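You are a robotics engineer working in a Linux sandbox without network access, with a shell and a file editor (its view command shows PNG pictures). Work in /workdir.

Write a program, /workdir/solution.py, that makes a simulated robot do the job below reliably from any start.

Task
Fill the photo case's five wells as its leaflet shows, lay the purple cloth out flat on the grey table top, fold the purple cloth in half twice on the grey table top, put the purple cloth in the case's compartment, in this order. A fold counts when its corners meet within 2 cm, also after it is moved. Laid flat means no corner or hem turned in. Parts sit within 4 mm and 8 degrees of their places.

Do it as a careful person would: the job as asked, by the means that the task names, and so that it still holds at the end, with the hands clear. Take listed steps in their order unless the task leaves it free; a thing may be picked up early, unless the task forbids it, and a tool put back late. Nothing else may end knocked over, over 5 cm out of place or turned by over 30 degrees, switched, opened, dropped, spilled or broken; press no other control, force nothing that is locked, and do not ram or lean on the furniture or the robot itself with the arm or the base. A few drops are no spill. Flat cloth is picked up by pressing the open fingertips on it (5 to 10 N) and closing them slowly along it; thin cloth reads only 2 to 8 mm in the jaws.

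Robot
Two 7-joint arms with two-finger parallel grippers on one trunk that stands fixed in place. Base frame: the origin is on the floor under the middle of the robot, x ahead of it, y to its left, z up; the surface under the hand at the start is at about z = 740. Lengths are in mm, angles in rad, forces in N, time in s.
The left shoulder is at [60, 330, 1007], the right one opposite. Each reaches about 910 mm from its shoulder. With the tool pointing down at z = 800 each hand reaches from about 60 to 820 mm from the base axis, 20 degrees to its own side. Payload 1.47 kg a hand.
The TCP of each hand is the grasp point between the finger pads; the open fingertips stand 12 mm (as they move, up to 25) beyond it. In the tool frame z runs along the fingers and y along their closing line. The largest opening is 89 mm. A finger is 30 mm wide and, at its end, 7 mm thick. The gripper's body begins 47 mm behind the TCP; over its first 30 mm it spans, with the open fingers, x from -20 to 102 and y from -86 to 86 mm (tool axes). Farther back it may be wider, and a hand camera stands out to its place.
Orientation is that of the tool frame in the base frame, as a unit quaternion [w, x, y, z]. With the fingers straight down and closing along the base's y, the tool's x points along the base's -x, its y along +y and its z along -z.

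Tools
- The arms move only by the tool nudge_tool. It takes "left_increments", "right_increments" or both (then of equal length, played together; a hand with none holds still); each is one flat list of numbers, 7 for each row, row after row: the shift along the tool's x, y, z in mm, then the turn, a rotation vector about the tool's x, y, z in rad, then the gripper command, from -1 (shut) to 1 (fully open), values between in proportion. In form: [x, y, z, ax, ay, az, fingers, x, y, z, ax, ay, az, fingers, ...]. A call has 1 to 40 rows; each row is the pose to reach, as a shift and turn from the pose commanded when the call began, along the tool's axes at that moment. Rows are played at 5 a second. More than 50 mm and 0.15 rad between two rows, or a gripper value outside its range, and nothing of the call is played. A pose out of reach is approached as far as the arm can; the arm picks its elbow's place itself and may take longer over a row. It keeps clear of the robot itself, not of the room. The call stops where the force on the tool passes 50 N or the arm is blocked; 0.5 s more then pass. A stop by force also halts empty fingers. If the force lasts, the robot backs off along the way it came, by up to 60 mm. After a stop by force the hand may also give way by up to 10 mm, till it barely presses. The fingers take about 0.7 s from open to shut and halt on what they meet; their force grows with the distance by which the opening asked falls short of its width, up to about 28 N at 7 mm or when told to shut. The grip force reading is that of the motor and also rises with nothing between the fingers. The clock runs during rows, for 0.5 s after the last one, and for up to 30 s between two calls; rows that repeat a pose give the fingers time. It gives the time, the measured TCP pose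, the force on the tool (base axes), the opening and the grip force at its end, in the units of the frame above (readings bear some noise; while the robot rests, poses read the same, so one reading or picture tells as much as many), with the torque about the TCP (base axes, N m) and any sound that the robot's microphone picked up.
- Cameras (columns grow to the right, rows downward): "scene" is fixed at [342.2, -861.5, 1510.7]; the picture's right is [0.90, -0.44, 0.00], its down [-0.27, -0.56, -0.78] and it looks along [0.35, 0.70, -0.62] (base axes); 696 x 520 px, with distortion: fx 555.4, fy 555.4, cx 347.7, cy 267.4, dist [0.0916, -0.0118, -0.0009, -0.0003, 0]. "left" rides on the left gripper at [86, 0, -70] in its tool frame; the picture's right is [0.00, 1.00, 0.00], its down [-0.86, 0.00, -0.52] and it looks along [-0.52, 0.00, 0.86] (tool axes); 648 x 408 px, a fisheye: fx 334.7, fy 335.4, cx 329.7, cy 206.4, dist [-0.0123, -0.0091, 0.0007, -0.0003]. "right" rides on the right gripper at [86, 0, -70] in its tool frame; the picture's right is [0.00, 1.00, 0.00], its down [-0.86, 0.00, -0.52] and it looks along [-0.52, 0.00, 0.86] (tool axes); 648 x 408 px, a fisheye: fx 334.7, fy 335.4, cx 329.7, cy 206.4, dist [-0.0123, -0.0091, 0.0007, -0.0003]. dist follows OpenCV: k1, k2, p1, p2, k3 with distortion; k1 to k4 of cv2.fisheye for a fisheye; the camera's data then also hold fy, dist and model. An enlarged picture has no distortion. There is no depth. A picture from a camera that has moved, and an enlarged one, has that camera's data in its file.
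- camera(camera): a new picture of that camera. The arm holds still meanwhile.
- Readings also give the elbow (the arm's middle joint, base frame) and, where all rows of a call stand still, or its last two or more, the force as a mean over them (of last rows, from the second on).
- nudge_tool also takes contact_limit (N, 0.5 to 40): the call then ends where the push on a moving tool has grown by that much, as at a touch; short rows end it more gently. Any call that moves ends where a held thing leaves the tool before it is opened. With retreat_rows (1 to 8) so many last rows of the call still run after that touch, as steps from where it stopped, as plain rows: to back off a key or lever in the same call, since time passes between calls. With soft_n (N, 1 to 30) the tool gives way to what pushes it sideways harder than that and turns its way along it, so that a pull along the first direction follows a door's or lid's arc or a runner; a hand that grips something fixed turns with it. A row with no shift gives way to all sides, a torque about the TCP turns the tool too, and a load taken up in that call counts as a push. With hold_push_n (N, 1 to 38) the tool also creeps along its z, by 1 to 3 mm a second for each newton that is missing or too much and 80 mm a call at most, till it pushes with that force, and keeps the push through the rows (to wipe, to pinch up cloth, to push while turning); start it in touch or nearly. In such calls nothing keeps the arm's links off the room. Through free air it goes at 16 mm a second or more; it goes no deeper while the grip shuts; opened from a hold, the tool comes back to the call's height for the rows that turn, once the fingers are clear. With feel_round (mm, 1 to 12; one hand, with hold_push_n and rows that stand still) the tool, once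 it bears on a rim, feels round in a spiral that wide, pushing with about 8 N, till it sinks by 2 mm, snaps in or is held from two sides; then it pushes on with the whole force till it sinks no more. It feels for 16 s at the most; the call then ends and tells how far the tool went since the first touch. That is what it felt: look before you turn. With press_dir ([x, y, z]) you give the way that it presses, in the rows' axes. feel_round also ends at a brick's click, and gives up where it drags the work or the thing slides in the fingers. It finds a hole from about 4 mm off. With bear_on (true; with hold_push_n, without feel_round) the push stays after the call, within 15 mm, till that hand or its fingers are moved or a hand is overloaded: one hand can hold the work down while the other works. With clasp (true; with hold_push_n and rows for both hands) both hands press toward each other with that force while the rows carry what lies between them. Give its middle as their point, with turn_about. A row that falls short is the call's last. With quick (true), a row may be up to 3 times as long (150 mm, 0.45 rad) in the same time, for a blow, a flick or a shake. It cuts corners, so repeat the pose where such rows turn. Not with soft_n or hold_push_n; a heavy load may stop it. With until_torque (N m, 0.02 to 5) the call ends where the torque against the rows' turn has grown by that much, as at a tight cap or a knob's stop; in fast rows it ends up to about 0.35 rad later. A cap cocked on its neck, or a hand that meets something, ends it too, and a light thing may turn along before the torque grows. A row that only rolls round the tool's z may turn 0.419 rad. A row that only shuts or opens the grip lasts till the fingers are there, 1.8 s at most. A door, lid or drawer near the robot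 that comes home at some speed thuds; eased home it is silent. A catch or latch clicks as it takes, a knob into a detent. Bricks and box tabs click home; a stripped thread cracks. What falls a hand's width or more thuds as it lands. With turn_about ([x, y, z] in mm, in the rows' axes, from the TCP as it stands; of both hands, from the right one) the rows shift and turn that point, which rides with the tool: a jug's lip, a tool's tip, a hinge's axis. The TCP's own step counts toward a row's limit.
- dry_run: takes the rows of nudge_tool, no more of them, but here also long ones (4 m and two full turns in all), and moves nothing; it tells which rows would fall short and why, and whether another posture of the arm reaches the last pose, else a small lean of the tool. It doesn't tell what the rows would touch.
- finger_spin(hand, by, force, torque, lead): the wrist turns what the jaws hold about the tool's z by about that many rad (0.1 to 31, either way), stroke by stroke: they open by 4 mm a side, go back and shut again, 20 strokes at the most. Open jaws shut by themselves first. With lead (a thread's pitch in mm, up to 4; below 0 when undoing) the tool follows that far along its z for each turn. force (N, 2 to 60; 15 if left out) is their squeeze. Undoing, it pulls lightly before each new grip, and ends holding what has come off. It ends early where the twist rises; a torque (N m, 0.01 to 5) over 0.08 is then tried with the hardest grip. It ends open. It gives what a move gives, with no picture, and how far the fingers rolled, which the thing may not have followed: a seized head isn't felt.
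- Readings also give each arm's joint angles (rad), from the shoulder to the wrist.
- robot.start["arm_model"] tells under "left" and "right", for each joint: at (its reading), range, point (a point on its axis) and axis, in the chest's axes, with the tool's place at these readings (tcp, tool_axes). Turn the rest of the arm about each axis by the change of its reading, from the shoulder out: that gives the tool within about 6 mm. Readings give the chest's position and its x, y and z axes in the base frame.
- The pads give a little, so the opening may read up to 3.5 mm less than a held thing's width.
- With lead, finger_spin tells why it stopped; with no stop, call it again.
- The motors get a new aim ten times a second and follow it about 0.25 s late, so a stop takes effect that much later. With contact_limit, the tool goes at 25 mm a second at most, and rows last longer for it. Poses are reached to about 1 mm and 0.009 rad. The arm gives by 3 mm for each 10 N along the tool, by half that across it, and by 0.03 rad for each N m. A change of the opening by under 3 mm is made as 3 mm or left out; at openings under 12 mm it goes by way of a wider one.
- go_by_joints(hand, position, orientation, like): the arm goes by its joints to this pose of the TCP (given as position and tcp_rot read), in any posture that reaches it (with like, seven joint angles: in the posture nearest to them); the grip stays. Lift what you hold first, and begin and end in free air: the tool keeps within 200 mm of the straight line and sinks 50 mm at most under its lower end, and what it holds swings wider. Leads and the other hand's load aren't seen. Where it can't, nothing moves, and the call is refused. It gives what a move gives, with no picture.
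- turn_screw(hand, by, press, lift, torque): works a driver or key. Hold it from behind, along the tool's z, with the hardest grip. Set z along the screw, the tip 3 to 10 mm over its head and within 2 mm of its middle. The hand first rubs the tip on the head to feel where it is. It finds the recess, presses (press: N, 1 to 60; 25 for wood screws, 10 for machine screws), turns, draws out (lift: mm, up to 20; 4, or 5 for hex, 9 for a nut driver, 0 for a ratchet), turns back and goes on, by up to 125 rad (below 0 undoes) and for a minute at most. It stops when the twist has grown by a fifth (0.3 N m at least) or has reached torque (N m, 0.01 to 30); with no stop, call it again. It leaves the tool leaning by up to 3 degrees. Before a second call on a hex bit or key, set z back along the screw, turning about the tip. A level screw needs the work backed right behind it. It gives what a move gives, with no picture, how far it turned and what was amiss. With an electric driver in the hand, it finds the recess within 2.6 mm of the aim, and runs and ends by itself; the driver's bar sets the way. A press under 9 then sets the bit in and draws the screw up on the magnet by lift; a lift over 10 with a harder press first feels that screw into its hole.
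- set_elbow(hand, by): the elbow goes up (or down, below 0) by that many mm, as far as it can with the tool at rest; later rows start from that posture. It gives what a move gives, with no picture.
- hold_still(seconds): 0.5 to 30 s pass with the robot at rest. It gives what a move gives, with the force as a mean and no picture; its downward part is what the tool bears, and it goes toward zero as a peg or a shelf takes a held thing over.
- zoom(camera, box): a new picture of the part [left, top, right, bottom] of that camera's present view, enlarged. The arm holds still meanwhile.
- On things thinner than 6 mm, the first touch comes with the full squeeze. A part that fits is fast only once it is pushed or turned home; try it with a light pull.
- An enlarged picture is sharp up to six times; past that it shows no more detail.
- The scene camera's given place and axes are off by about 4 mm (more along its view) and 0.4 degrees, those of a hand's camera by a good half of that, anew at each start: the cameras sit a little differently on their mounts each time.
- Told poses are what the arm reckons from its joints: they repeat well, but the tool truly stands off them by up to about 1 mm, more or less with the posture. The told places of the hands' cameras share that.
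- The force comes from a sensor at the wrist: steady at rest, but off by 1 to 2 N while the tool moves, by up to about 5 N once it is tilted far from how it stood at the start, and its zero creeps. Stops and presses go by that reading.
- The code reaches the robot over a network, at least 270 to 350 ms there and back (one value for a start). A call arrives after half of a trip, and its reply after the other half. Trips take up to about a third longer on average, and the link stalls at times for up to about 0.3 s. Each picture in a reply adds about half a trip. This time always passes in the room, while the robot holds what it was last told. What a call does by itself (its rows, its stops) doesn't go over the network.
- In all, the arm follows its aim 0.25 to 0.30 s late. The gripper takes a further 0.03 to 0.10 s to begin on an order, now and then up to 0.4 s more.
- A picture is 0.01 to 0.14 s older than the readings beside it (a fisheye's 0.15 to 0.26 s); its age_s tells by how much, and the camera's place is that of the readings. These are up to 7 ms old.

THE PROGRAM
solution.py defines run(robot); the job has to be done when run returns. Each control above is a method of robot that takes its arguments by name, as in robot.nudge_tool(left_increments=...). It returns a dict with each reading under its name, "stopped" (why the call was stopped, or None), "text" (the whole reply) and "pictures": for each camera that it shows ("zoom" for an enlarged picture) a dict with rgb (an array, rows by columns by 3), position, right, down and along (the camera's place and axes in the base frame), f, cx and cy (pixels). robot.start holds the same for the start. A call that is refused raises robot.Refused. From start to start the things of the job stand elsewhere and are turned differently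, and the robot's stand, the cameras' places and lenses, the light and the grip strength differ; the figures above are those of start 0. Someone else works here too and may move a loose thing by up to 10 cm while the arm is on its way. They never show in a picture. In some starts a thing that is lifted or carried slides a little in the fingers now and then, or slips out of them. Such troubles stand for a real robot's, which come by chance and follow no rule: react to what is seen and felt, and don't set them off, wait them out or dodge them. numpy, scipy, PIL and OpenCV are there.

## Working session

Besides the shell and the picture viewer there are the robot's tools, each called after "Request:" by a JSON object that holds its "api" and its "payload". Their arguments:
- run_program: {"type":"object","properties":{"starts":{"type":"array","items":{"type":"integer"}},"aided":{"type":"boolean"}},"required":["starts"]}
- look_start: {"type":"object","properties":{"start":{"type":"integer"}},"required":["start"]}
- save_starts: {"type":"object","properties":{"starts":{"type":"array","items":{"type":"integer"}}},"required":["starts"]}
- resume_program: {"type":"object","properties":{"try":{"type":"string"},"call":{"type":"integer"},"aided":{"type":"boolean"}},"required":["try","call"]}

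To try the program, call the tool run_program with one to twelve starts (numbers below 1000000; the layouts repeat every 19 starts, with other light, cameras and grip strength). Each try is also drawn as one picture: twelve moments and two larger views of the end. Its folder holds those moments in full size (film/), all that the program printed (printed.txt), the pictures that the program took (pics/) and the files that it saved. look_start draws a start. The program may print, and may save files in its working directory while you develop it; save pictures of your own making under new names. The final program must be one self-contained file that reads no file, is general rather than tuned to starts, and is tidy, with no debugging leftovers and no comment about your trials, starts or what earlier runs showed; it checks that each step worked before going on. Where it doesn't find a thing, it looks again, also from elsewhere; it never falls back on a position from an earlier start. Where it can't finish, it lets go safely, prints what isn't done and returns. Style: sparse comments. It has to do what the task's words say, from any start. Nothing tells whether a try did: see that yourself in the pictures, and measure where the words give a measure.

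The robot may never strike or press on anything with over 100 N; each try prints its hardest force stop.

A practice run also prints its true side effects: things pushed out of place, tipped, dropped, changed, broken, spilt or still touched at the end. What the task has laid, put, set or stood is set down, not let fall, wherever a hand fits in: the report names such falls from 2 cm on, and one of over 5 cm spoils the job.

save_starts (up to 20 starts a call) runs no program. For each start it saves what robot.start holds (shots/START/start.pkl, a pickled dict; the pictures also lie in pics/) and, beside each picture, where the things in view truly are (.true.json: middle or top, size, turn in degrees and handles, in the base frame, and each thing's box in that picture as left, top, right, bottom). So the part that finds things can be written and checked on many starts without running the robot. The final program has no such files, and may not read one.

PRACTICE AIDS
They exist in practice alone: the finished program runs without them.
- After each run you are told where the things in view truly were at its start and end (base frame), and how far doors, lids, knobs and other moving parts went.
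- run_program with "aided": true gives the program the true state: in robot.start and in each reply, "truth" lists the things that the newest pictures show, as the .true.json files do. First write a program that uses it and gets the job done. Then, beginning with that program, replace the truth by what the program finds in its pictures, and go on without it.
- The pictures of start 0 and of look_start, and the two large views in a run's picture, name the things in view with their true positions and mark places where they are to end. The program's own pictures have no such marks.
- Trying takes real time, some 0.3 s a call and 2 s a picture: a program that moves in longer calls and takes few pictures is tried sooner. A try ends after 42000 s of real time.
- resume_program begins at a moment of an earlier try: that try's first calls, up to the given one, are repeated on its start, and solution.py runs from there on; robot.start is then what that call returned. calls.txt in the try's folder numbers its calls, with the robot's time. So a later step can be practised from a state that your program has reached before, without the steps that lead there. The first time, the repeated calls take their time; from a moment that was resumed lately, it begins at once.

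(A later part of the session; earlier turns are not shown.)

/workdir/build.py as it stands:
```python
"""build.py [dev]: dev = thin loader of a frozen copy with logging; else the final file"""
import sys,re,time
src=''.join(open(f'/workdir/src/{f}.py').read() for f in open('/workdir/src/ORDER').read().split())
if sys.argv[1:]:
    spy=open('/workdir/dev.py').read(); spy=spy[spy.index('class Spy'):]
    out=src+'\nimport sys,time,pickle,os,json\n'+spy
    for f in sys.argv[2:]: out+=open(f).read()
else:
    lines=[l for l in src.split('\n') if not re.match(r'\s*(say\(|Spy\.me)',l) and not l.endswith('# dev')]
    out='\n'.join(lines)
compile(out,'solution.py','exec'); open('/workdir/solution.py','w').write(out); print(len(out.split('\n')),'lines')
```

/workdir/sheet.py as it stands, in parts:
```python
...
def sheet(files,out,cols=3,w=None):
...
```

Request:
{"api": "run_program", "payload": {"starts": [264,397], "aided": true}}

```text
start 264: the program ran to its end; ended at 188 s after 90 calls; force stops 0; side effects: none; picture: runs/091_start264/film.png
truly, at the start (base frame, mm): orange photo case middle [557.0, -100.0, 753.0], turned -78.0 degrees; puck light middle [578.0, -294.0, 765.0], turned 83.0 degrees; macro lens middle [323.0, -325.0, 768.0], turned -90.0 degrees; ball head middle [387.0, -325.0, 777.0], turned -90.0 degrees; putty pot middle [442.0, -264.0, 756.0], turned -174.0 degrees; lens spray middle [472.0, -341.0, 780.0], turned -49.0 degrees; purple cloth middle [453.0, 97.0, 759.0], its own corners [[447.0, 213.0, 741.0], [514.0, 94.0, 742.0], [367.0, -1.0, 741.0], [404.0, 4.0, 796.0]], 22% lying open; grey table top top [648.0, 40.0, 740.0], turned 90.0 degrees; case's compartment top [612.0, -88.0, 745.0], turned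 -78.0 degrees; narrow plywood board middle [455.0, -325.0, 744.0], turned -90.0 degrees
truly, at the end (base frame, mm): orange photo case middle [557.0, -100.0, 753.0], turned -78.0 degrees; puck light middle [578.0, -294.0, 765.0], turned 83.0 degrees; macro lens middle [323.0, -325.0, 768.0], turned -90.0 degrees; ball head middle [387.0, -325.0, 777.0], turned -90.0 degrees; putty pot middle [441.0, -197.0, 770.0], turned -35.0 degrees; lens spray middle [472.0, -341.0, 780.0], turned -49.0 degrees; purple cloth middle [453.0, 97.0, 759.0], its own corners [[447.0, 213.0, 741.0], [514.0, 94.0, 742.0], [367.0, -1.0, 741.0], [404.0, 4.0, 796.0]], 22% lying open; grey table top top [648.0, 40.0, 740.0], turned 90.0 degrees; case's compartment top [612.0, -88.0, 745.0], turned -78.0 degrees; narrow plywood board middle [455.0, -325.0, 744.0], turned -90.0 degrees; cross coupler middle [595.0, -485.0, 753.0], turned -45.0 degrees; teal gear motor middle [595.0, -586.0, 758.0], turned -90.0 degrees; nylon spacer middle [690.0, -480.0, 758.0], turned -90.0 degrees; nylon spacer middle [690.0, -510.0, 758.0], turned -90.0 degrees; brass thumb nut middle [690.0, -540.0, 754.0], turned -90.0 degrees; pin rack middle [690.0, -525.0, 747.0], turned -90.0 degrees
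Stopped: experiment over. Not done: fill the wells, lay the cloth flat, fold the cloth, fold the cloth again, put the cloth in the compartment.

start 397: the program ran to its end; ended at 270 s after 127 calls; force stops 0; side effects: none; picture: runs/091_start397/film.png
truly, at the start (base frame, mm): orange photo case middle [557.0, -100.0, 753.0], turned -78.0 degrees; puck light middle [578.0, -294.0, 765.0], turned 83.0 degrees; macro lens middle [323.0, -325.0, 768.0], turned -90.0 degrees; ball head middle [387.0, -325.0, 777.0], turned -90.0 degrees; putty pot middle [442.0, -264.0, 756.0], turned -174.0 degrees; lens spray middle [472.0, -341.0, 780.0], turned -49.0 degrees; purple cloth middle [453.0, 97.0, 759.0], its own corners [[447.0, 213.0, 741.0], [514.0, 94.0, 742.0], [367.0, -1.0, 741.0], [404.0, 4.0, 796.0]], 22% lying open; grey table top top [648.0, 40.0, 740.0], turned 90.0 degrees; case's compartment top [612.0, -88.0, 745.0], turned -78.0 degrees; narrow plywood board middle [455.0, -325.0, 744.0], turned -90.0 degrees
truly, at the end (base frame, mm): orange photo case middle [557.0, -100.0, 753.0], turned -78.0 degrees; puck light middle [578.0, -294.0, 765.0], turned 83.0 degrees; macro lens middle [323.0, -325.0, 768.0], turned -90.0 degrees; ball head middle [387.0, -325.0, 777.0], turned -90.0 degrees; putty pot middle [441.0, -197.0, 770.0], turned -101.0 degrees; lens spray middle [472.0, -341.0, 780.0], turned -49.0 degrees; purple cloth middle [453.0, 97.0, 759.0], its own corners [[447.0, 213.0, 741.0], [514.0, 94.0, 742.0], [367.0, -1.0, 741.0], [404.0, 4.0, 796.0]], 22% lying open; grey table top top [648.0, 40.0, 740.0], turned 90.0 degrees; case's compartment top [612.0, -88.0, 745.0], turned -78.0 degrees; narrow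 plywood board middle [455.0, -325.0, 744.0], turned -90.0 degrees; cross coupler middle [595.0, -485.0, 753.0], turned -45.0 degrees; teal gear motor middle [595.0, -586.0, 758.0], turned -90.0 degrees; nylon spacer middle [690.0, -480.0, 758.0], turned -90.0 degrees; nylon spacer middle [690.0, -510.0, 758.0], turned -90.0 degrees; brass thumb nut middle [690.0, -540.0, 754.0], turned -90.0 degrees; pin rack middle [690.0, -525.0, 747.0], turned -90.0 degrees
Stopped: experiment over. Not done: fill the wells, lay the cloth flat, fold the cloth, fold the cloth again, put the cloth in the compartment.
```

```bash
cd /workdir && cp v/final_086.py solution.py; for s in 264 397; do grep -v "^\[[0-9]*\] [{zc]" runs/091_start$s/log.txt | cut -c1-160 | head -60; done
```

```text
  room [645.5, 40.0] [555.4, -100.3] 12.6 [455.6, 99.6]
  calibrated [-1.3, -0.6, -1.4, 1.3, 0.8, 1.1] 99.8
  spotted puck light [([577.0, -293.0], 77), ([419.0, -386.0], 32), ([283.0, -5.0], 31), ([328.0, -382.0], 31), ([489.0, -256.0], 29), ([278.0, -303.0], 28), ([
  spotted macro lens [([325.0, -323.0], 54), ([244.0, -140.0], 32), ([240.0, -51.0], 31), ([499.0, 9.0], 14), ([389.0, -328.0], 25), ([441.0, -259.0], 14)]
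  spotted ball head [([315.0, -329.0], 47), ([386.0, -329.0], 27)]
  spotted putty pot [([440.0, -265.0], 57), ([574.0, -291.0], 35), ([442.0, -268.0], 35)]
  spotted lens spray [([469.0, -343.0], 65)]
  inspect putty pot [441.7, -264.7, 757.3] 89.7 75.4 [442.0, -264.0, 756.0]
  grasp [443.7, -276.2, 770.6] -260.2 33.0 1.7 42.7
  at grip [-1.8, 7.0, -0.5] 58.3
held -57.6
  stand at [695.0, -335.0, 740.0] 90.0 0 57.6
[27] set_elbow {hand: right, by: 25.82317046242153} real=1.7/51 t=54.4 R[695.3,-321.7,884.8] F[0.0,-0.2,-0.6] w33.3 q[0.5,0.9,-0.4,1.2,-0.7,1.4,2.0]
  held [5.6, 0.6, -2.1] 5.1 86.7
FORGOTTEN
  spotted puck light [([577.0, -294.0], 74), ([444.0, -259.0], 55), ([690.0, -319.0], 55), ([387.0, -331.0], 55), ([283.0, -5.0], 29), ([403.0, -387.0], 29), ([
  spotted macro lens [([327.0, -321.0], 59), ([427.0, -131.0], 73), ([442.0, -196.0], 63), ([245.0, -149.0], 31), ([481.0, -123.0], 52), ([443.0, -67.0], 49), (
  spotted ball head [([317.0, -329.0], 46), ([385.0, -327.0], 33)]
  spotted putty pot [([693.0, -332.0], 35), ([574.0, -291.0], 35)]
  spotted lens spray [([471.0, -343.0], 64)]
  inspect putty pot [695.1, -334.4, 758.2] 179.7 91.3 [697.0, -335.0, 760.0]
  grasp [695.1, -325.8, 768.4] -90.0 33.0 12.3 51.7
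  at grip [0.1, -0.5, -0.5] 83.8
  stand at [695.0, -285.0, 740.0] -252.0 90 57.1
[49] set_elbow {hand: right, by: 49.970266297385905} real=1.8/112 t=110.6 R[691.9,-274.5,882.4] F[0.4,0.0,-0.5] w33.3 q[0.7,0.8,-0.4,1.5,-0.8,1.1,2.1]
  held [4.1, 2.0, -2.4] 2.4 75.1
  inspect putty pot [693.1, -286.1, 757.2] 89.7 74.6 [694.0, -285.0, 757.0]
  grasp [695.8, -294.6, 771.9] -252.6 22.0 3.7 51.7
  at grip [-0.5, 0.1, -0.4] 87.5
  stand at [695.0, -260.0, 740.0] -252.0 0 67.8
  held [0.8, 0.9, 2.2] 4.3 82.7
  inspect putty pot [695.0, -259.6, 758.8] 0.2 87.7 [696.0, -259.0, 758.0]
  grasp [695.0, -259.6, 782.6] -195.0 0.0 15.0 51.7
  at grip [-0.1, -0.1, -0.6] 92.0
  held [-0.3, 1.3, 1.0] 1.4 75.2
  well [-0.1, -0.4]
  depth 0.2
STOPPED experiment over
END 0 187.9
  room [649.5, 44.0] [556.5, -96.8] 12.4 [458.6, 102.5]
  calibrated [-0.5, 0.7, -1.7, 3.7, -5.6, 1.3] 99.3
  spotted puck light [([577.0, -292.0], 65), ([279.0, -301.0], 23), ([416.0, -383.0], 22), ([283.0, -3.0], 21), ([460.0, -382.0], 20), ([345.0, -386.0], 20), ([
  spotted macro lens [([324.0, -322.0], 62), ([386.0, -322.0], 47), ([244.0, -37.0], 29), ([241.0, -127.0], 27), ([247.0, 7.0], 24), ([442.0, -258.0], 20)]
  spotted ball head [([318.0, -324.0], 49), ([385.0, -327.0], 43)]
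  spotted putty pot [([441.0, -264.0], 64), ([574.0, -288.0], 35), ([443.0, -266.0], 35)]
  spotted lens spray [([471.0, -341.0], 63)]
  inspect putty pot [442.8, -263.7, 757.3] 89.6 73.7 [442.0, -264.0, 756.0]
  grasp [444.7, -274.7, 777.5] -260.3 22.0 1.8 51.7
  at grip [-0.2, 0.8, -0.7] 73.2
held -68.3
  stand at [695.0, -285.0, 740.0] -252.0 0 68.3
  held [-2.0, -0.2, 6.5] 2.9 75.1
FORGOTTEN
  spotted puck light [([577.0, -292.0], 70), ([699.0, -283.0], 55), ([441.0, -259.0], 55), ([252.0, -85.0], 55), ([286.0, 0.0], 26), ([280.0, -301.0], 25), ([46
  spotted macro lens [([324.0, -322.0], 61), ([385.0, -324.0], 41), ([427.0, -129.0], 65), ([442.0, -195.0], 60), ([481.0, -123.0], 50), ([445.0, -62.0], 45), (
  spotted ball head [([318.0, -324.0], 48), ([385.0, -325.0], 39)]
  spotted putty pot [([574.0, -289.0], 35), ([693.0, -280.0], 35)]
  spotted lens spray [([471.0, -343.0], 64)]
  inspect putty pot [574.3, -289.2, 767.0] 0.0 0.0 [694.0, -281.0, 758.0]
  inspect putty pot [694.5, -280.4, 757.7] 179.6 91.7 [694.0, -281.0, 758.0]
  grasp [688.4, -286.4, 767.9] 45.0 33.0 12.6 51.7
  at grip [0.8, 0.1, 0.0] 91.9
  stand at [695.0, -260.0, 740.0] -252.0 90 57.0
[50] set_elbow {hand: right, by: 86.33957210199631} real=2.5/117 t=114.7 R[692.0,-249.7,882.1] F[-0.7,-0.9,-3.2] w33.7 q[0.7,0.8,-0.4,1.4,-0.8,1.2,2.1]
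  held [-0.8, -0.4, 3.3] 4.5 75.0
  inspect putty pot [700.1, -282.6, 756.7] 89.2 38.1 [691.0, -257.0, 756.0]
  spotted puck light [([577.0, -292.0], 75), ([690.0, -259.0], 55), ([273.0, 5.0], 55), ([651.0, -412.0], 55), ([327.0, -381.0], 28), ([278.0, -303.0], 27), ([4
  spotted macro lens [([324.0, -323.0], 59), ([427.0, -129.0], 75), ([385.0, -321.0], 35), ([442.0, -195.0], 63), ([245.0, -135.0], 31), ([483.0, -121.0], 52), 
  spotted ball head [([315.0, -328.0], 46), ([383.0, -325.0], 33)]
  spotted putty pot [([687.0, -258.0], 51), ([574.0, -289.0], 35), ([681.0, -250.0], 35)]
  spotted lens spray [([469.0, -343.0], 65)]
  inspect putty pot [691.6, -257.1, 756.7] 89.5 75.0 [691.0, -257.0, 756.0]
  grasp [695.1, -268.1, 769.9] -252.1 33.0 13.5 51.7
  at grip [0.3, -0.5, 0.1] 87.2
  stand at [695.0, -310.0, 740.0] -234.0 0 56.5
[74] set_elbow {hand: right, by: 15.857226109483236} real=1.9/166 t=165.5 R[686.7,-299.0,885.3] F[-0.3,-1.3,-3.3] w32.8 q[0.6,0.5,-0.4,1.8,-1.2,0.8,2.1]
  held [0.1, 0.7, 2.7] 3.8 85.5
  inspect putty pot [694.8, -307.3, 758.2] 0.1 89.0 [694.0, -307.0, 758.0]
  grasp [694.8, -307.3, 782.0] -165.0 0.0 18.9 51.7
  at grip [0.6, 0.1, 0.3] 87.2
  spotted puck light [([578.0, -292.0], 66), ([444.0, -259.0], 55), ([609.0, -412.0], 55), ([687.0, -289.0], 55), ([286.0, 0.0], 24), ([279.0, -302.0], 23), ([4
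  spotted macro lens [([324.0, -324.0], 62), ([385.0, -324.0], 46), ([429.0, -129.0], 55), ([442.0, -196.0], 53), ([484.0, -121.0], 46), ([445.0, -63.0], 40), (
  spotted ball head [([318.0, -326.0], 47), ([385.0, -327.0], 43), ([676.0, -274.0], 19)]
  spotted putty pot [([694.0, -296.0], 58), ([689.0, -298.0], 35), ([575.0, -288.0], 35)]
  spotted lens spray [([471.0, -343.0], 64)]
  inspect putty pot [693.4, -294.4, 756.3] 88.7 67.4 [693.0, -294.0, 757.0]
  grasp [690.6, -283.2, 769.6] -75.8 33.0 14.3 51.7
  at grip [0.3, -0.4, -0.3] 76.5
  stand at [695.0, -310.0, 740.0] 90.0 0 55.3
  held [1.8, 0.5, 0.8] 3.7 95.1
  inspect putty pot [696.4, -306.7, 756.9] 0.5 85.8 [696.0, -307.0, 758.0]
  grasp [696.4, -306.7, 780.7] -210.0 0.0 30.2 51.7
  at grip [0.7, -0.7, 1.2] 93.6
  held [0.5, 0.5, -1.1] 1.0 73.6
  well [0.5, -0.5]
  depth 0.3
STOPPED experiment over
END 0 269.8
```

```bash
cd /workdir && python3 build.py && cp solution.py v/final_092.py && echo "debug leftovers: $(grep -c 'say(\|Spy\|# dev' solution.py)"; diff v/final_086.py solution.py; grep -n "open(\|pickle\|^import\|^from" solution.py
```

```text
2446 lines
debug leftovers: 0
874a875,886
> def spot_pale_foot(view, kind, grid, free, ground):
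>     """Places where a part may stand on its head: pale discs of its width, with darker ground all round."""
>     tone = view.tone(at(grid, TABLE_Z + kind.height))
>     pale = cv2.blur(np.float32(likeness(tone, "white") * np.isfinite(tone[..., 0])), (3, 3))
>     radii = np.linalg.norm(grid[:21, :21] - grid[10, 10], axis=-1) / kind.radius
>     contrast = cv2.erode(pale, np.uint8(radii < 0.6)) - cv2.dilate(pale, np.uint8(np.abs(radii - 1.45) < 0.12))
>     labels, count = ndimage.label(free & (contrast > 0.07))
>     places = [grid[labels == label + 1].mean(0) for label in range(count)]
>     feet = [view.on_plane(view.project(at(xy, TABLE_Z + kind.height)), ground(xy) + kind.height) for xy in places]
>     return [Part(kind, foot - UP * kind.height / 2, -UP, 0.35) for foot in feet]
> 
> 
888a901,902
>         if kind.colours[0] == "cream":
>             found += spot_pale_foot(view, kind, grid, free, ground)
1:from contextlib import suppress
2:from functools import cache, cached_property
3:from itertools import cycle, islice, permutations, product
5:import cv2
6:import numpy as np
7:from scipy import ndimage
8:from scipy.interpolate import BPoly
9:from scipy.spatial import ConvexHull
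10:from scipy.spatial.transform import Rotation
```

Request:
{"api": "run_program", "payload": {"starts": [283,284,285,286,287,288]}}

```text
start 283: the program ran to its end; ended at 728 s after 326 calls; force stops 0; side effects: none; picture: runs/092_start283/film.png
truly, at the start (base frame, mm): orange photo case middle [557.0, -100.0, 753.0], turned -78.0 degrees; puck light middle [578.0, -294.0, 765.0], turned 83.0 degrees; macro lens middle [323.0, -325.0, 768.0], turned -90.0 degrees; ball head middle [387.0, -325.0, 777.0], turned -90.0 degrees; putty pot middle [442.0, -264.0, 756.0], turned -174.0 degrees; lens spray middle [472.0, -341.0, 780.0], turned -49.0 degrees; purple cloth middle [453.0, 97.0, 759.0], its own corners [[447.0, 213.0, 741.0], [514.0, 94.0, 742.0], [367.0, -1.0, 741.0], [404.0, 4.0, 796.0]], 22% lying open; grey table top top [648.0, 40.0, 740.0], turned 90.0 degrees; case's compartment top [612.0, -88.0, 745.0], turned -78.0 degrees; narrow plywood board middle [455.0, -325.0, 744.0], turned -90.0 degrees
truly, at the end (base frame, mm): orange photo case middle [558.0, -101.0, 753.0], turned -78.0 degrees; puck light middle [438.0, -58.0, 768.0], turned 127.0 degrees; macro lens middle [427.0, -129.0, 771.0], turned -89.0 degrees; ball head middle [485.0, -126.0, 780.0], turned -75.0 degrees; putty pot middle [441.0, -197.0, 770.0], turned -47.0 degrees; lens spray middle [499.0, -184.0, 783.0], turned -34.0 degrees; purple cloth middle [611.0, -89.0, 747.0], its own corners [[670.0, 8.0, 746.0], [669.0, 11.0, 748.0], [673.0, 6.0, 748.0], [672.0, 6.0, 746.0]], 26% lying open; grey table top top [648.0, 40.0, 740.0], turned 90.0 degrees; case's compartment top [613.0, -89.0, 745.0], turned -78.0 degrees; narrow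 plywood board middle [455.0, -325.0, 744.0], turned -90.0 degrees; cross coupler middle [595.0, -485.0, 753.0], turned -45.0 degrees; teal gear motor middle [595.0, -586.0, 758.0], turned -90.0 degrees; nylon spacer middle [690.0, -480.0, 758.0], turned -90.0 degrees; nylon spacer middle [690.0, -510.0, 758.0], turned -90.0 degrees; brass thumb nut middle [690.0, -540.0, 754.0], turned -90.0 degrees; pin rack middle [690.0, -525.0, 747.0], turned -90.0 degrees
Done: the wells are filled and the cloth lies folded in the compartment.

start 284: the program ran to its end; ended at 789 s after 338 calls; force stops 0; side effects: none; picture: runs/092_start284/film.png
truly, at the start (base frame, mm): orange photo case middle [560.0, -205.0, 753.0], turned -80.0 degrees; puck light middle [673.0, -425.0, 765.0], turned -90.0 degrees; macro lens middle [423.0, -425.0, 768.0], turned -90.0 degrees; ball head middle [503.0, -445.0, 777.0], turned -176.0 degrees; putty pot middle [599.0, -436.0, 767.0], turned -134.0 degrees; lens spray middle [525.0, -399.0, 780.0], turned -179.0 degrees; purple cloth middle [487.0, 62.0, 758.0], its own corners [[499.0, 198.0, 741.0], [534.0, 68.0, 741.0], [380.0, 5.0, 761.0], [390.0, 9.0, 741.0]], 23% lying open; grey table top top [749.0, -60.0, 740.0], turned 90.0 degrees; case's compartment top [616.0, -196.0, 745.0], turned -80.0 degrees; narrow plywood board middle [555.0, -425.0, 744.0], turned -90.0 degrees
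truly, at the end (base frame, mm): orange photo case middle [560.0, -206.0, 753.0], turned -80.0 degrees; puck light middle [442.0, -157.0, 768.0], turned -45.0 degrees; macro lens middle [429.0, -229.0, 771.0], turned -61.0 degrees; ball head middle [488.0, -227.0, 780.0], turned -116.0 degrees; putty pot middle [440.0, -298.0, 770.0], turned -117.0 degrees; lens spray middle [498.0, -288.0, 783.0], turned -179.0 degrees; purple cloth middle [612.0, -199.0, 748.0], its own corners [[522.0, -129.0, 751.0], [525.0, -125.0, 749.0], [521.0, -126.0, 747.0], [524.0, -128.0, 746.0]], 26% lying open; grey table top top [749.0, -60.0, 740.0], turned 90.0 degrees; case's compartment top [616.0, -196.0, 745.0], turned -80.0 degrees; narrow plywood board middle [555.0, -425.0, 744.0], turned -90.0 degrees
Done: the wells are filled and the cloth lies folded in the compartment.

start 285: the program ran to its end; ended at 792 s after 333 calls; force stops 0; side effects: none; picture: runs/092_start285/film.png
truly, at the start (base frame, mm): orange photo case middle [561.0, -133.0, 753.0], turned -84.0 degrees; puck light middle [625.0, -392.0, 765.0], turned -102.0 degrees; macro lens middle [380.0, -341.0, 768.0], turned -102.0 degrees; ball head middle [435.0, -373.0, 777.0], turned 132.0 degrees; putty pot middle [562.0, -387.0, 767.0], turned -48.0 degrees; lens spray middle [497.0, -365.0, 780.0], turned -102.0 degrees; purple cloth middle [423.0, 136.0, 759.0], its own corners [[456.0, 253.0, 741.0], [487.0, 131.0, 741.0], [344.0, 104.0, 741.0], [334.0, 107.0, 741.0]], 25% lying open; grey table top top [699.0, -10.0, 740.0], turned 90.0 degrees; case's compartment top [617.0, -127.0, 745.0], turned -84.0 degrees; teal gear motor middle [645.0, -636.0, 758.0],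 turned -90.0 degrees; narrow plywood board middle [510.0, -368.0, 744.0], turned -102.0 degrees; cross coupler middle [645.0, -535.0, 753.0], turned -45.0 degrees
truly, at the end (base frame, mm): orange photo case middle [561.0, -133.0, 753.0], turned -84.0 degrees; puck light middle [446.0, -76.0, 768.0], turned -72.0 degrees; macro lens middle [428.0, -147.0, 771.0], turned -57.0 degrees; ball head middle [486.0, -148.0, 780.0], turned -169.0 degrees; putty pot middle [434.0, -216.0, 770.0], turned -33.0 degrees; lens spray middle [494.0, -210.0, 783.0], turned -89.0 degrees; purple cloth middle [616.0, -126.0, 747.0], its own corners [[689.0, -34.0, 747.0], [684.0, -33.0, 750.0], [689.0, -37.0, 750.0], [682.0, -37.0, 746.0]], 26% lying open; grey table top top [699.0, -10.0, 740.0], turned 90.0 degrees; case's compartment top [617.0, -127.0, 745.0], turned -84.0 degrees; narrow plywood board middle [510.0, -368.0, 744.0], turned -102.0 degrees; cross coupler middle [645.0, -535.0, 753.0], turned -45.0 degrees; teal gear motor middle [645.0, -636.0, 758.0], turned -90.0 degrees
Done: the wells are filled and the cloth lies folded in the compartment.

start 286: the program ran to its end; ended at 1805 s after 678 calls; force stops 0; side effects: none; picture: runs/092_start286/film.png
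truly, at the start (base frame, mm): orange photo case middle [572.0, -289.0, 753.0], turned -99.0 degrees; puck light middle [625.0, -537.0, 765.0], turned -96.0 degrees; macro lens middle [376.0, -512.0, 768.0], turned -96.0 degrees; ball head middle [439.0, -518.0, 777.0], turned -96.0 degrees; putty pot middle [551.0, -530.0, 767.0], turned -96.0 degrees; lens spray middle [494.0, -524.0, 780.0], turned -96.0 degrees; purple cloth middle [436.0, -91.0, 761.0], its own corners [[423.0, 28.0, 741.0], [506.0, -63.0, 741.0], [377.0, -218.0, 740.0], [378.0, -183.0, 752.0]], 22% lying open; grey table top top [699.0, -160.0, 740.0], turned 90.0 degrees; case's compartment top [627.0, -297.0, 745.0], turned -99.0 degrees; narrow plywood board middle [507.0, -525.0, 744.0], turned -96.0 degrees; cross coupler middle [645.0, -685.0, 753.0], turned -45.0 degrees
truly, at the end (base frame, mm): orange photo case middle [572.0, -291.0, 753.0], turned -99.0 degrees; puck light middle [476.0, -207.0, 768.0], turned -54.0 degrees; macro lens middle [440.0, -271.0, 771.0], turned -125.0 degrees; ball head middle [496.0, -286.0, 780.0], turned -66.0 degrees; putty pot middle [429.0, -338.0, 770.0], turned -65.0 degrees; lens spray middle [487.0, -348.0, 783.0], turned -66.0 degrees; purple cloth middle [626.0, -296.0, 747.0], its own corners [[558.0, -207.0, 750.0], [561.0, -203.0, 750.0], [557.0, -201.0, 746.0], [563.0, -202.0, 746.0]], 27% lying open; grey table top top [699.0, -160.0, 740.0], turned 90.0 degrees; case's compartment top [628.0, -300.0, 745.0], turned -99.0 degrees; narrow plywood board middle [507.0, -525.0, 744.0], turned -96.0 degrees
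Done: the wells are filled and the cloth lies folded in the compartment.

start 287: the program ran to its end; ended at 810 s after 343 calls; force stops 0; side effects: none; picture: runs/092_start287/film.png
truly, at the start (base frame, mm): orange photo case middle [480.0, -259.0, 753.0], turned -80.0 degrees; puck light middle [572.0, -470.0, 765.0], turned -87.0 degrees; macro lens middle [322.0, -484.0, 768.0], turned -87.0 degrees; ball head middle [386.0, -481.0, 777.0], turned -87.0 degrees; putty pot middle [462.0, -485.0, 767.0], turned -143.0 degrees; lens spray middle [414.0, -410.0, 762.0], turned -175.0 degrees; purple cloth middle [369.0, -31.0, 757.0], its own corners [[383.0, 95.0, 741.0], [422.0, -29.0, 741.0], [264.0, -122.0, 757.0], [232.0, -77.0, 723.0]], 29% lying open; grey table top top [648.0, -110.0, 740.0], turned 90.0 degrees; case's compartment top [535.0, -250.0, 745.0], turned -80.0 degrees; narrow plywood board middle [454.0, -477.0, 744.0], turned -87.0 degrees
truly, at the end (base frame, mm): orange photo case middle [480.0, -259.0, 753.0], turned -80.0 degrees; puck light middle [362.0, -211.0, 768.0], turned -56.0 degrees; macro lens middle [349.0, -281.0, 771.0], turned -42.0 degrees; ball head middle [408.0, -280.0, 780.0], turned -72.0 degrees; putty pot middle [359.0, -352.0, 770.0], turned -113.0 degrees; lens spray middle [416.0, -341.0, 783.0], turned -163.0 degrees; purple cloth middle [532.0, -246.0, 747.0], its own corners [[436.0, -176.0, 747.0], [445.0, -175.0, 746.0], [438.0, -178.0, 750.0], [441.0, -178.0, 748.0]], 27% lying open; grey table top top [648.0, -110.0, 740.0], turned 90.0 degrees; case's compartment top [535.0, -250.0, 745.0], turned -80.0 degrees; narrow plywood board middle [454.0, -477.0, 744.0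], turned -87.0 degrees; cross coupler middle [595.0, -635.0, 753.0], turned -45.0 degrees
Done: the wells are filled and the cloth lies folded in the compartment.

start 288: the program ran to its end; ended at 777 s after 352 calls; force stops 0; side effects: none; picture: runs/092_start288/film.png
truly, at the start (base frame, mm): orange photo case middle [478.0, -64.0, 753.0], turned -26.0 degrees; puck light middle [455.0, -406.0, 765.0], turned -51.0 degrees; macro lens middle [288.0, -347.0, 768.0], turned 82.0 degrees; ball head middle [282.0, -410.0, 777.0], turned 7.0 degrees; putty pot middle [458.0, -302.0, 756.0], turned 6.0 degrees; lens spray middle [357.0, -366.0, 780.0], turned -177.0 degrees; purple cloth middle [359.0, 141.0, 759.0], its own corners [[376.0, 259.0, 741.0], [438.0, 158.0, 741.0], [296.0, 77.0, 762.0], [389.0, 100.0, 791.0]], 22% lying open; grey table top top [599.0, -10.0, 740.0], turned 90.0 degrees; case's compartment top [503.0, -13.0, 745.0], turned -26.0 degrees; narrow plywood board middle [405.0, -375.0, 744.0], turned -90.0 degrees; photo kit leaflet middle [831.0, -189.0, 873.0], turned -84.0 degrees
truly, at the end (base frame, mm): orange photo case middle [480.0, -95.0, 753.0], turned -7.0 degrees; puck light middle [400.0, -194.0, 768.0], turned 13.0 degrees; macro lens middle [466.0, -229.0, 771.0], turned 130.0 degrees; ball head middle [480.0, -172.0, 780.0], turned 41.0 degrees; putty pot middle [535.0, -238.0, 770.0], turned -41.0 degrees; lens spray middle [542.0, -179.0, 783.0], turned -129.0 degrees; purple cloth middle [487.0, -51.0, 747.0], its own corners [[574.0, 22.0, 746.0], [557.0, 8.0, 748.0], [576.0, 19.0, 753.0], [572.0, 23.0, 746.0]], 26% lying open; grey table top top [599.0, -10.0, 740.0], turned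 90.0 degrees; case's compartment top [487.0, -40.0, 745.0], turned -7.0 degrees; narrow plywood board middle [405.0, -375.0, 744.0], turned -90.0 degrees; cross coupler middle [545.0, -535.0, 753.0], turned -45.0 degrees; teal gear motor middle [545.0, -636.0, 758.0], turned -90.0 degrees; nylon spacer middle [640.0, -530.0, 758.0], turned -90.0 degrees; nylon spacer middle [640.0, -560.0, 758.0], turned -90.0 degrees; brass thumb nut middle [640.0, -590.0, 754.0], turned -90.0 degrees; pin rack middle [640.0, -575.0, 747.0], turned -90.0 degrees
Done: the wells are filled and the cloth lies folded in the compartment.
```

```bash
cd /workdir && cmp solution.py v/final_092.py && echo same; python3 - <<'E'
import itertools,math
C={283:[[670,8,746],[669,11,748],[673,6,748],[672,6,746]],284:[[522,-129,751],[525,-125,749],[521,-126,747],[524,-128,746]],285:[[689,-34,747],[684,-33,750],[689,-37,750],[682,-37,746]],286:[[558,-207,750],[561,-203,750],[557,-201,746],[563,-202,746]],287:[[436,-176,747],[445,-175,746],[438,-178,750],[441,-178,748]],288:[[574,22,746],[557,8,748],[576,19,753],[572,23,746]]}
for k,c in C.items(): print(k, round(max(math.dist(a,b) for a,b in itertools.combinations(c,2)),1))
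E
ls runs/092_start288/pics/*.png | tail -24; cat sheet.py; cat > v/s288.py <<'E'
import glob
from sheet import sheet
f=sorted(glob.glob('runs/092_start288/pics/*_zoom.png'),key=lambda f:int(f.split('/')[-1].split('_')[0]))
sheet(f[-20:],'v/s288.png',5,380)
E
./py v/s288.py
```

```text
same
283 6.4
284 5.5
285 8.1
286 8.1
287 9.1
288 22.5
runs/092_start288/pics/317_right.png
runs/092_start288/pics/326_right.png
runs/092_start288/pics/327_left.png
runs/092_start288/pics/329_left.png
runs/092_start288/pics/330_zoom.png
runs/092_start288/pics/336_left.png
runs/092_start288/pics/348_left.png
runs/092_start288/pics/349_right.png
runs/092_start288/pics/351_left.png
runs/092_start288/pics/352_zoom.png
runs/092_start288/pics/355_right.png
runs/092_start288/pics/358_left.png
runs/092_start288/pics/368_left.png
runs/092_start288/pics/370_left.png
runs/092_start288/pics/371_zoom.png
runs/092_start288/pics/374_right.png
runs/092_start288/pics/377_right.png
runs/092_start288/pics/380_left.png
runs/092_start288/pics/390_left.png
runs/092_start288/pics/392_right.png
runs/092_start288/pics/393_zoom.png
runs/092_start288/pics/396_right.png
runs/092_start288/pics/399_zoom.png
runs/092_start288/pics/401_zoom.png
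import sys,cv2,numpy as np,os
def sheet(files,out,cols=3,w=None):
    ims=[cv2.imread(f) if isinstance(f,str) else f for f in files]
    if w: ims=[cv2.resize(i,(w,int(i.shape[0]*w/i.shape[1])),interpolation=cv2.INTER_AREA) for i in ims]
    H=max(i.shape[0] for i in ims);W=max(i.shape[1] for i in ims)
    rows=(len(ims)+cols-1)//cols
    S=np.zeros((rows*H,cols*W,3),np.uint8)
    for k,i in enumerate(ims):
        y,x=k//cols*H,k%cols*W
        S[y:y+i.shape[0],x:x+i.shape[1]]=i
        if isinstance(files[k],str): cv2.putText(S,os.path.basename(files[k])[:-4],(x+4,y+16),0,0.5,(0,0,255),1)
    cv2.imwrite(out,S)
if __name__=='__main__':
    sheet(sys.argv[4:],sys.argv[1],int(sys.argv[2]),int(sys.argv[3]) or None)
```

```bash
cd /workdir && sed -n 398,700p src/cloth.py
```

```text
    def press_corners(self, shape):
        """Flatten the corners; a curled or arched one would turn under in the fold."""
        for corner in shape.edges[:, 0]:
            inward = unit(shape.centre - corner)
            way = self.stroke(corner + 2 * inward, corner + 18 * inward, bearing(inward) + np.array([0, 45, 90, 135]), 10)
            if way:
                (hand, (first, last)), = way[1].items()
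                if self.approach({hand: (first[0] + HOVER * UP, first[1], 10)}, None):
                    self.lower({hand: [last]})
                    say("  IRON", corner, hand.pos[2] - last[0][2], hand.force)
                    self.release([hand], 10)

    def sweep(self, hand, position, rot, inward):
        """Pin the cloth with the inner fingertip and open the jaws, so that the outer one skims it; the pose is that at the end."""
        def pin(width):
            return [0, np.sign(rot[:, 1] @ inward) * (width / 2 + 4), tip_length(width)]

        widths = 18 + (SWEEP_OPENING - 18) * ramp(np.arange(15), 2, 13)
        leant = [turn(np.cross(UP, inward), np.degrees(SKIM / (width + 7))) @ rot for width in widths]
        rows = [(position + rot @ pin(SWEEP_OPENING) - axes @ pin(width), axes, width) for axes, width in zip(leant, widths)]
        if self.approach({hand: (rows[0][0] + HOVER * UP, *rows[0][1:])}, None):
            if self.lower({hand: rows}):
                self.robot.play({hand: [(hand.pos + row[0] - rows[0][0], *row[1:]) for row in rows]}, hold_push_n=PINCH_FORCE)
            self.release([hand], hand.opening)

    def open_dog_ears(self, shape):
        """Sweep outward over the blunt corners; True if any was in reach."""
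        swept = False
        for corner in shape.edges[:, 0]:
            inward, depth = unit(shape.centre - corner), -shape.depth(corner)
            middle = corner + (2 * depth - 8) * inward
            way = 8 < depth < 32 and self.stroke(middle, middle, [bearing(inward)], SWEEP_OPENING)
            say("  SWEEP", corner, depth, bool(way))
            if way:
                (hand, ((position, rot, _), _)), = way[1].items()
                self.sweep(hand, position, rot, at(inward, 0))
                swept = True
        return swept

    def smooth_strip(self, shape):
        self.rumpled = False
        return self.stretch(shape, [shape.edge_facing(self.ahead + side).mean(0) for side in (90, -90)], CLOTH_SIDE + 6, 32, 5)

    # ---- folding

    def turning(self, centres, ahead):
        """For each free wall's inward heading: the degrees that cloth at those places must turn on its way in."""
        way = self.room.compartment().centre - centres
        course = np.degrees(np.arctan2(way[..., 1], way[..., 0]))
        return {entry: np.abs(wrap(course - ahead)) + np.abs(wrap(entry - course))
                for entry in self.room.case.yaw + np.array([90, 180, 270])}

    def lure_strip(self, centres, goal):
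        left, right = (np.linalg.norm(centres - hand.shoulder[:2], axis=-1) for hand in self.robot.hands)
        turning = np.min([list(self.turning(centres, goal + side).values()) for side in (90, -90)], axis=(0, 1))
        in_line = ramp(abs(wrap(2 * goal + 56)), 70, 30)
        return 2 * in_line + excess(right - 630, 70) + excess(340 - left, 40) + excess(turning, 120)

    def lure_packet(self, centres, goal):
        right = np.linalg.norm(centres - self.robot.right.shoulder[:2], axis=-1)
        turning = np.min(list(self.turning(centres, goal).values()), axis=0)
        return excess(turning, 30) + excess(right - 600, 200) + excess(62 - self.room.case.gap(centres + 88 * heading(goal)), 8)

    def curl_cost(self, shape, ahead, scraped=True):
        """A curled corner stays raised on top; in the leading half it may turn under, unless the table's edge opens it."""
        return sum(excess(z - 8, 6 if scraped else 2) if (xy - shape.centre) @ heading(ahead) > 0 else excess(z - 6, 5)
                   for xy, z in self.curls)

    def least_curl(self, shape):
        self.curls = shape.curls(self.survey(yaw=270, lean=32))
        say("  curls", [(xy.round().tolist(), round(z, 1)) for xy, z in self.curls], [round(self.curl_cost(shape, facing(edge)), 1) for edge in shape.edges])
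        return min(self.curl_cost(shape, facing(edge)) for edge in shape.edges)

    def middles(self, shape, insets):
        """Spots on the middles of opposite long edges, the edge that trailed last coming first."""
        pairs = [sorted(pair, key=lambda edge: edge.mean(0) @ heading(self.ahead)) for pair in zip(shape.edges[:2], shape.edges[2:])]
        return [[shape.inside(edge, inset) for edge, inset in zip(pair, insets)] for pair in pairs if length_of(pair[0]) > 250]

    def abreast(self, spots, opening):
        return [grasp for ahead in bearing(spots[0] - spots[1]) + np.array([90, -90])
                for grasp in self.planner.grasps(ahead, opening, [(xy, ahead) for xy in spots])]

    def across_strip(self, spots):
        """Grasps on the open edge and the crease; the hand at the open edge has its camera on the outside."""
        grasps = [grasp for grasp in self.abreast(spots, 48) if heading(grasp.start[0][1]) @ (spots[1] - spots[0]) > 0]
        for grasp in grasps:
            grasp.staggers, grasp.pitch_play = [(HOVER, 0), (35, 0), (8, 30), (8, 60)], 6
        return grasps

    def halve(self, shape, grasps, sheet, lure, pinch, pull=0, fit=None):
        """Lift the cloth by two middles, so that its halves hang together, and lay it down; False if the arms cannot."""
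        def frames(grasp, end, goal):
            middle, span = grasp.middle + pull * unit(grasp.start[1][0][:2] - grasp.middle), sheet.span - 2
            return [grasp.start, grasp.frame(middle, grasp.ahead, sheet.top, min(grasp.span, span)),
                    *sheet.carry(grasp, middle, grasp.ahead, end, goal, span), *sheet.lay(grasp, end, goal)]

        def outlook(grasp, goal):
            return 2 * (self.curl_cost(shape, grasp.ahead, sheet.scraped(goal)) + sheet.scraped(goal))

        way = self.planner.best_way([(0, grasp) for grasp in grasps], sheet, lure, frames, fit=fit, outlook=outlook)
        if way and pinch(way[0], way[3], shape):
            _, end, self.ahead, route = way
            self.room.cloth, self.doubled, self.curls = end - sheet.hang / 2 * heading(self.ahead), True, []
            self.lay(route, 1, 32)
        return bool(way)

    def fold(self, shape):
        @cache
        def foldable(x, y, goal):
            return all(any(self.planner.steer(grasp, [grasp.start]) for grasp in self.across_strip([x, y] - np.outer([132, 12], heading(goal + error))))
                       for error in (-5, 5))

        grasps = [grasp for spots in self.middles(shape, (22, 22)) for grasp in self.abreast(spots, 46)]
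        span = min([CLOTH_SIDE - 46] + [grasp.span for grasp in grasps])
        table = self.room.table
        sheet = Sheet(span, 157, 80, 12, SLANT, table if max(z for _, z in self.curls + [(None, 0)]) > 9 else None, tug=50)
        sheet.margins = {0: min(32, (table.centre[0] - table.half[0] - STAND_FRONT) / 2 + 2)}
        return self.halve(shape, grasps, sheet, self.lure_strip, self.pinch, fit=foldable)

    def fold_again(self, shape):
        grasps = [grasp for spots in self.middles(shape, (24, next(self.crease_insets))) for grasp in self.across_strip(spots)]
        sheet = Sheet(min([150] + [grasp.span for grasp in grasps]), 150, 70, 12, SLANT, tug=100)
        return self.halve(shape, grasps, sheet, self.lure_packet, self.pinch_doubled, LOOP_PULL)

    def by_the_nose(self, shape, low):
        crease = shape.edge_facing(self.ahead)
        inset, slant = (21, 8) if low else (10, SLANT if self.room.case.gap(crease.mean(0)) > 90 else 32)
        return self.planner.grasps(facing(crease), 40, [(shape.inside(crease, inset), facing(crease))], slant)

    def take_nose(self, grasp, route, shape):
        if (self.nip if self.low_nose else self.scoop)(grasp, route, shape):
            return True
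        self.low_nose = not self.low_nose
        return False

    def tidy(self, shape):
        """Draw the folded cloth up over the table's edge, which evens out its layers; False if the arms cannot."""
        sheet = Sheet(0, 155, 90, 12, SLANT, self.room.table)

        def lure(centres, goal):
            return self.lure_packet(centres, goal) / 3 + 99 * (not sheet.scraped(goal))

        def frames(grasp, end, goal):
            return [grasp.start, grasp.frame(shape.centre, grasp.ahead, sheet.top),
                    *sheet.carry(grasp, shape.centre, grasp.ahead, end, goal, 0), *sheet.lay(grasp, end, goal)]

        grasps = self.by_the_nose(shape, self.low_nose)
        for grasp in grasps:
            grasp.pitch_play = 7
        way = self.planner.best_way([(0, grasp) for grasp in grasps], sheet, lure, frames)
        if way and self.take_nose(way[0], way[3], shape):
            _, end, self.ahead, route = way
            say("  tidy", self.ahead)
            self.room.cloth, self.tidyings = end - sheet.hang / 2 * heading(self.ahead), self.tidyings + 1
            self.lay(route, 1, 32)
        return bool(way)

    def is_strip(self, shape):
        return shape.is_oblong((150, 184), (315, 362), 15, 24) and not (self.fussy and shape.is_tucked())

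    def is_packet(self, shape):
        return shape.is_oblong((145, 190), (145, 196), 12, 24)

    def is_neat(self, shape):
        return shape.is_oblong((160, 183), (160, 183), 7, 10.5) and not shape.is_tucked()

    # ---- putting it in the case

    def ways_in(self, grasp, centre):
        """Frames that draw the folded cloth low over a wall of the compartment, or else lift it in, with their costs."""
        room = self.room
        goal, hanging = room.compartment().centre, Sheet(0, 150, 30, 22, SLANT)
        s = np.linspace(0.1, 1, 10)
        for entry, turning in self.turning(centre, grasp.ahead).items():
            # Dragged cloth follows like a trailer with its axle behind the middle.
            first, last = centre - 45 * heading(grasp.ahead), goal - 45 * heading(entry)
            pull = norm(last - first) / 3
            curve = BPoly(np.array([first, first + pull * heading(grasp.ahead), last - pull * heading(entry), last])[:, None], [0, 1])
            course = unit(curve(s, 1))
            track, tips = curve(s) + 45 * course, curve(s) + (41 + norm(grasp.middle - centre)) * course
            heights = np.minimum(np.interp(np.linalg.norm(tips - tips[-1], axis=1), (0, 60, 170), (22, 58, 70)), 15 + 220 * s)
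            for righting in (0, 20, 32):
                yield (excess(turning, 45) + excess(80 - room.foam().gap(track).min(), 10) + righting / 20,
                       [grasp.frame(xy, bearing(way), height, 0, slant)
                        for xy, way, height, slant in zip(tips, course, heights, SLANT - righting * s)])
            yield (9 + turning / 200, [grasp.frame(centre, grasp.ahead, 200),
                                       *hanging.carry(grasp, centre, grasp.ahead, tips[-1], entry, 0), *hanging.lay(grasp, tips[-1], entry)])

    def settle_in(self, shape):
        """Press on the folded cloth in the compartment and slide it square into the middle."""
        goal = self.room.compartment()
        swing = np.mean([wrap(4 * (goal.yaw - facing(edge))) / 4 for edge in shape.edges])
        spot = shape.centre + 25 * unit(goal.centre - shape.centre)
        end = goal.centre + (turn(UP, swing) @ at(spot - shape.centre, 0))[:2]
        way = self.stroke(spot, end, goal.yaw + np.array([0, 45, 90, 135]), 60, swing)
        say("  settle", end - spot, swing, bool(way))
        if way and self.touch(*way, None):
            hand = way[0].hands[0]
            self.robot.play({hand: [(hand.pos + share * at(end - spot, 0), turn(UP, share * swing) @ hand.rot, 60)
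                                    for share in ramp(np.arange(14), 3, 12)]}, hold_push_n=6)
            self.release([hand], 60)
        return bool(way)

    def stow(self, shape):
        room = self.room
        self.robot.rearrange({})
        room.look_for_case()
        if room.compartment().gap(shape.centre) < 0:
            return not self.is_inside(shape) and self.settle_in(shape)
        if self.tidyings < (1 if self.is_neat(shape) else 3) and self.tidy(shape):
            return True
        if self.fussy and not self.is_neat(shape):
            return False
        ways = []
        for grasp in self.by_the_nose(shape, self.low_nose):
            for cost, frames in self.ways_in(grasp, shape.centre):
                steered = self.planner.steer(grasp, [grasp.start] + frames)
                if steered:
                    ways.append((cost + steered[0] + 0.5 * (grasp.hands[0] is self.robot.left), grasp, steered[1]))
        if not ways:
            return False
        cost, grasp, route = min(ways, key=lambda way: way[0])
        say("  stow", cost, grasp.hands[0].side, round(grasp.ahead), [p[0].round().tolist() for p in route[grasp.hands[0]][::5]], [round(angle_between(p[1][:, 2], -UP)) for p in route[grasp.hands[0]]])
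        if self.take_nose(grasp, route, shape):
            room.cloth = room.compartment().centre
            self.lay(route, 1, 32)
        return True

    def is_inside(self, shape):
        say("  inside", self.room.compartment().gap(shape.outline).max())
        return self.room.compartment().gap(shape.outline).max() < 3

    def is_stowed(self, shape):
        self.robot.rearrange({})
        self.room.look_for_case()
        return self.is_inside(shape) and (self.is_neat if self.fussy else self.is_packet)(shape)
```

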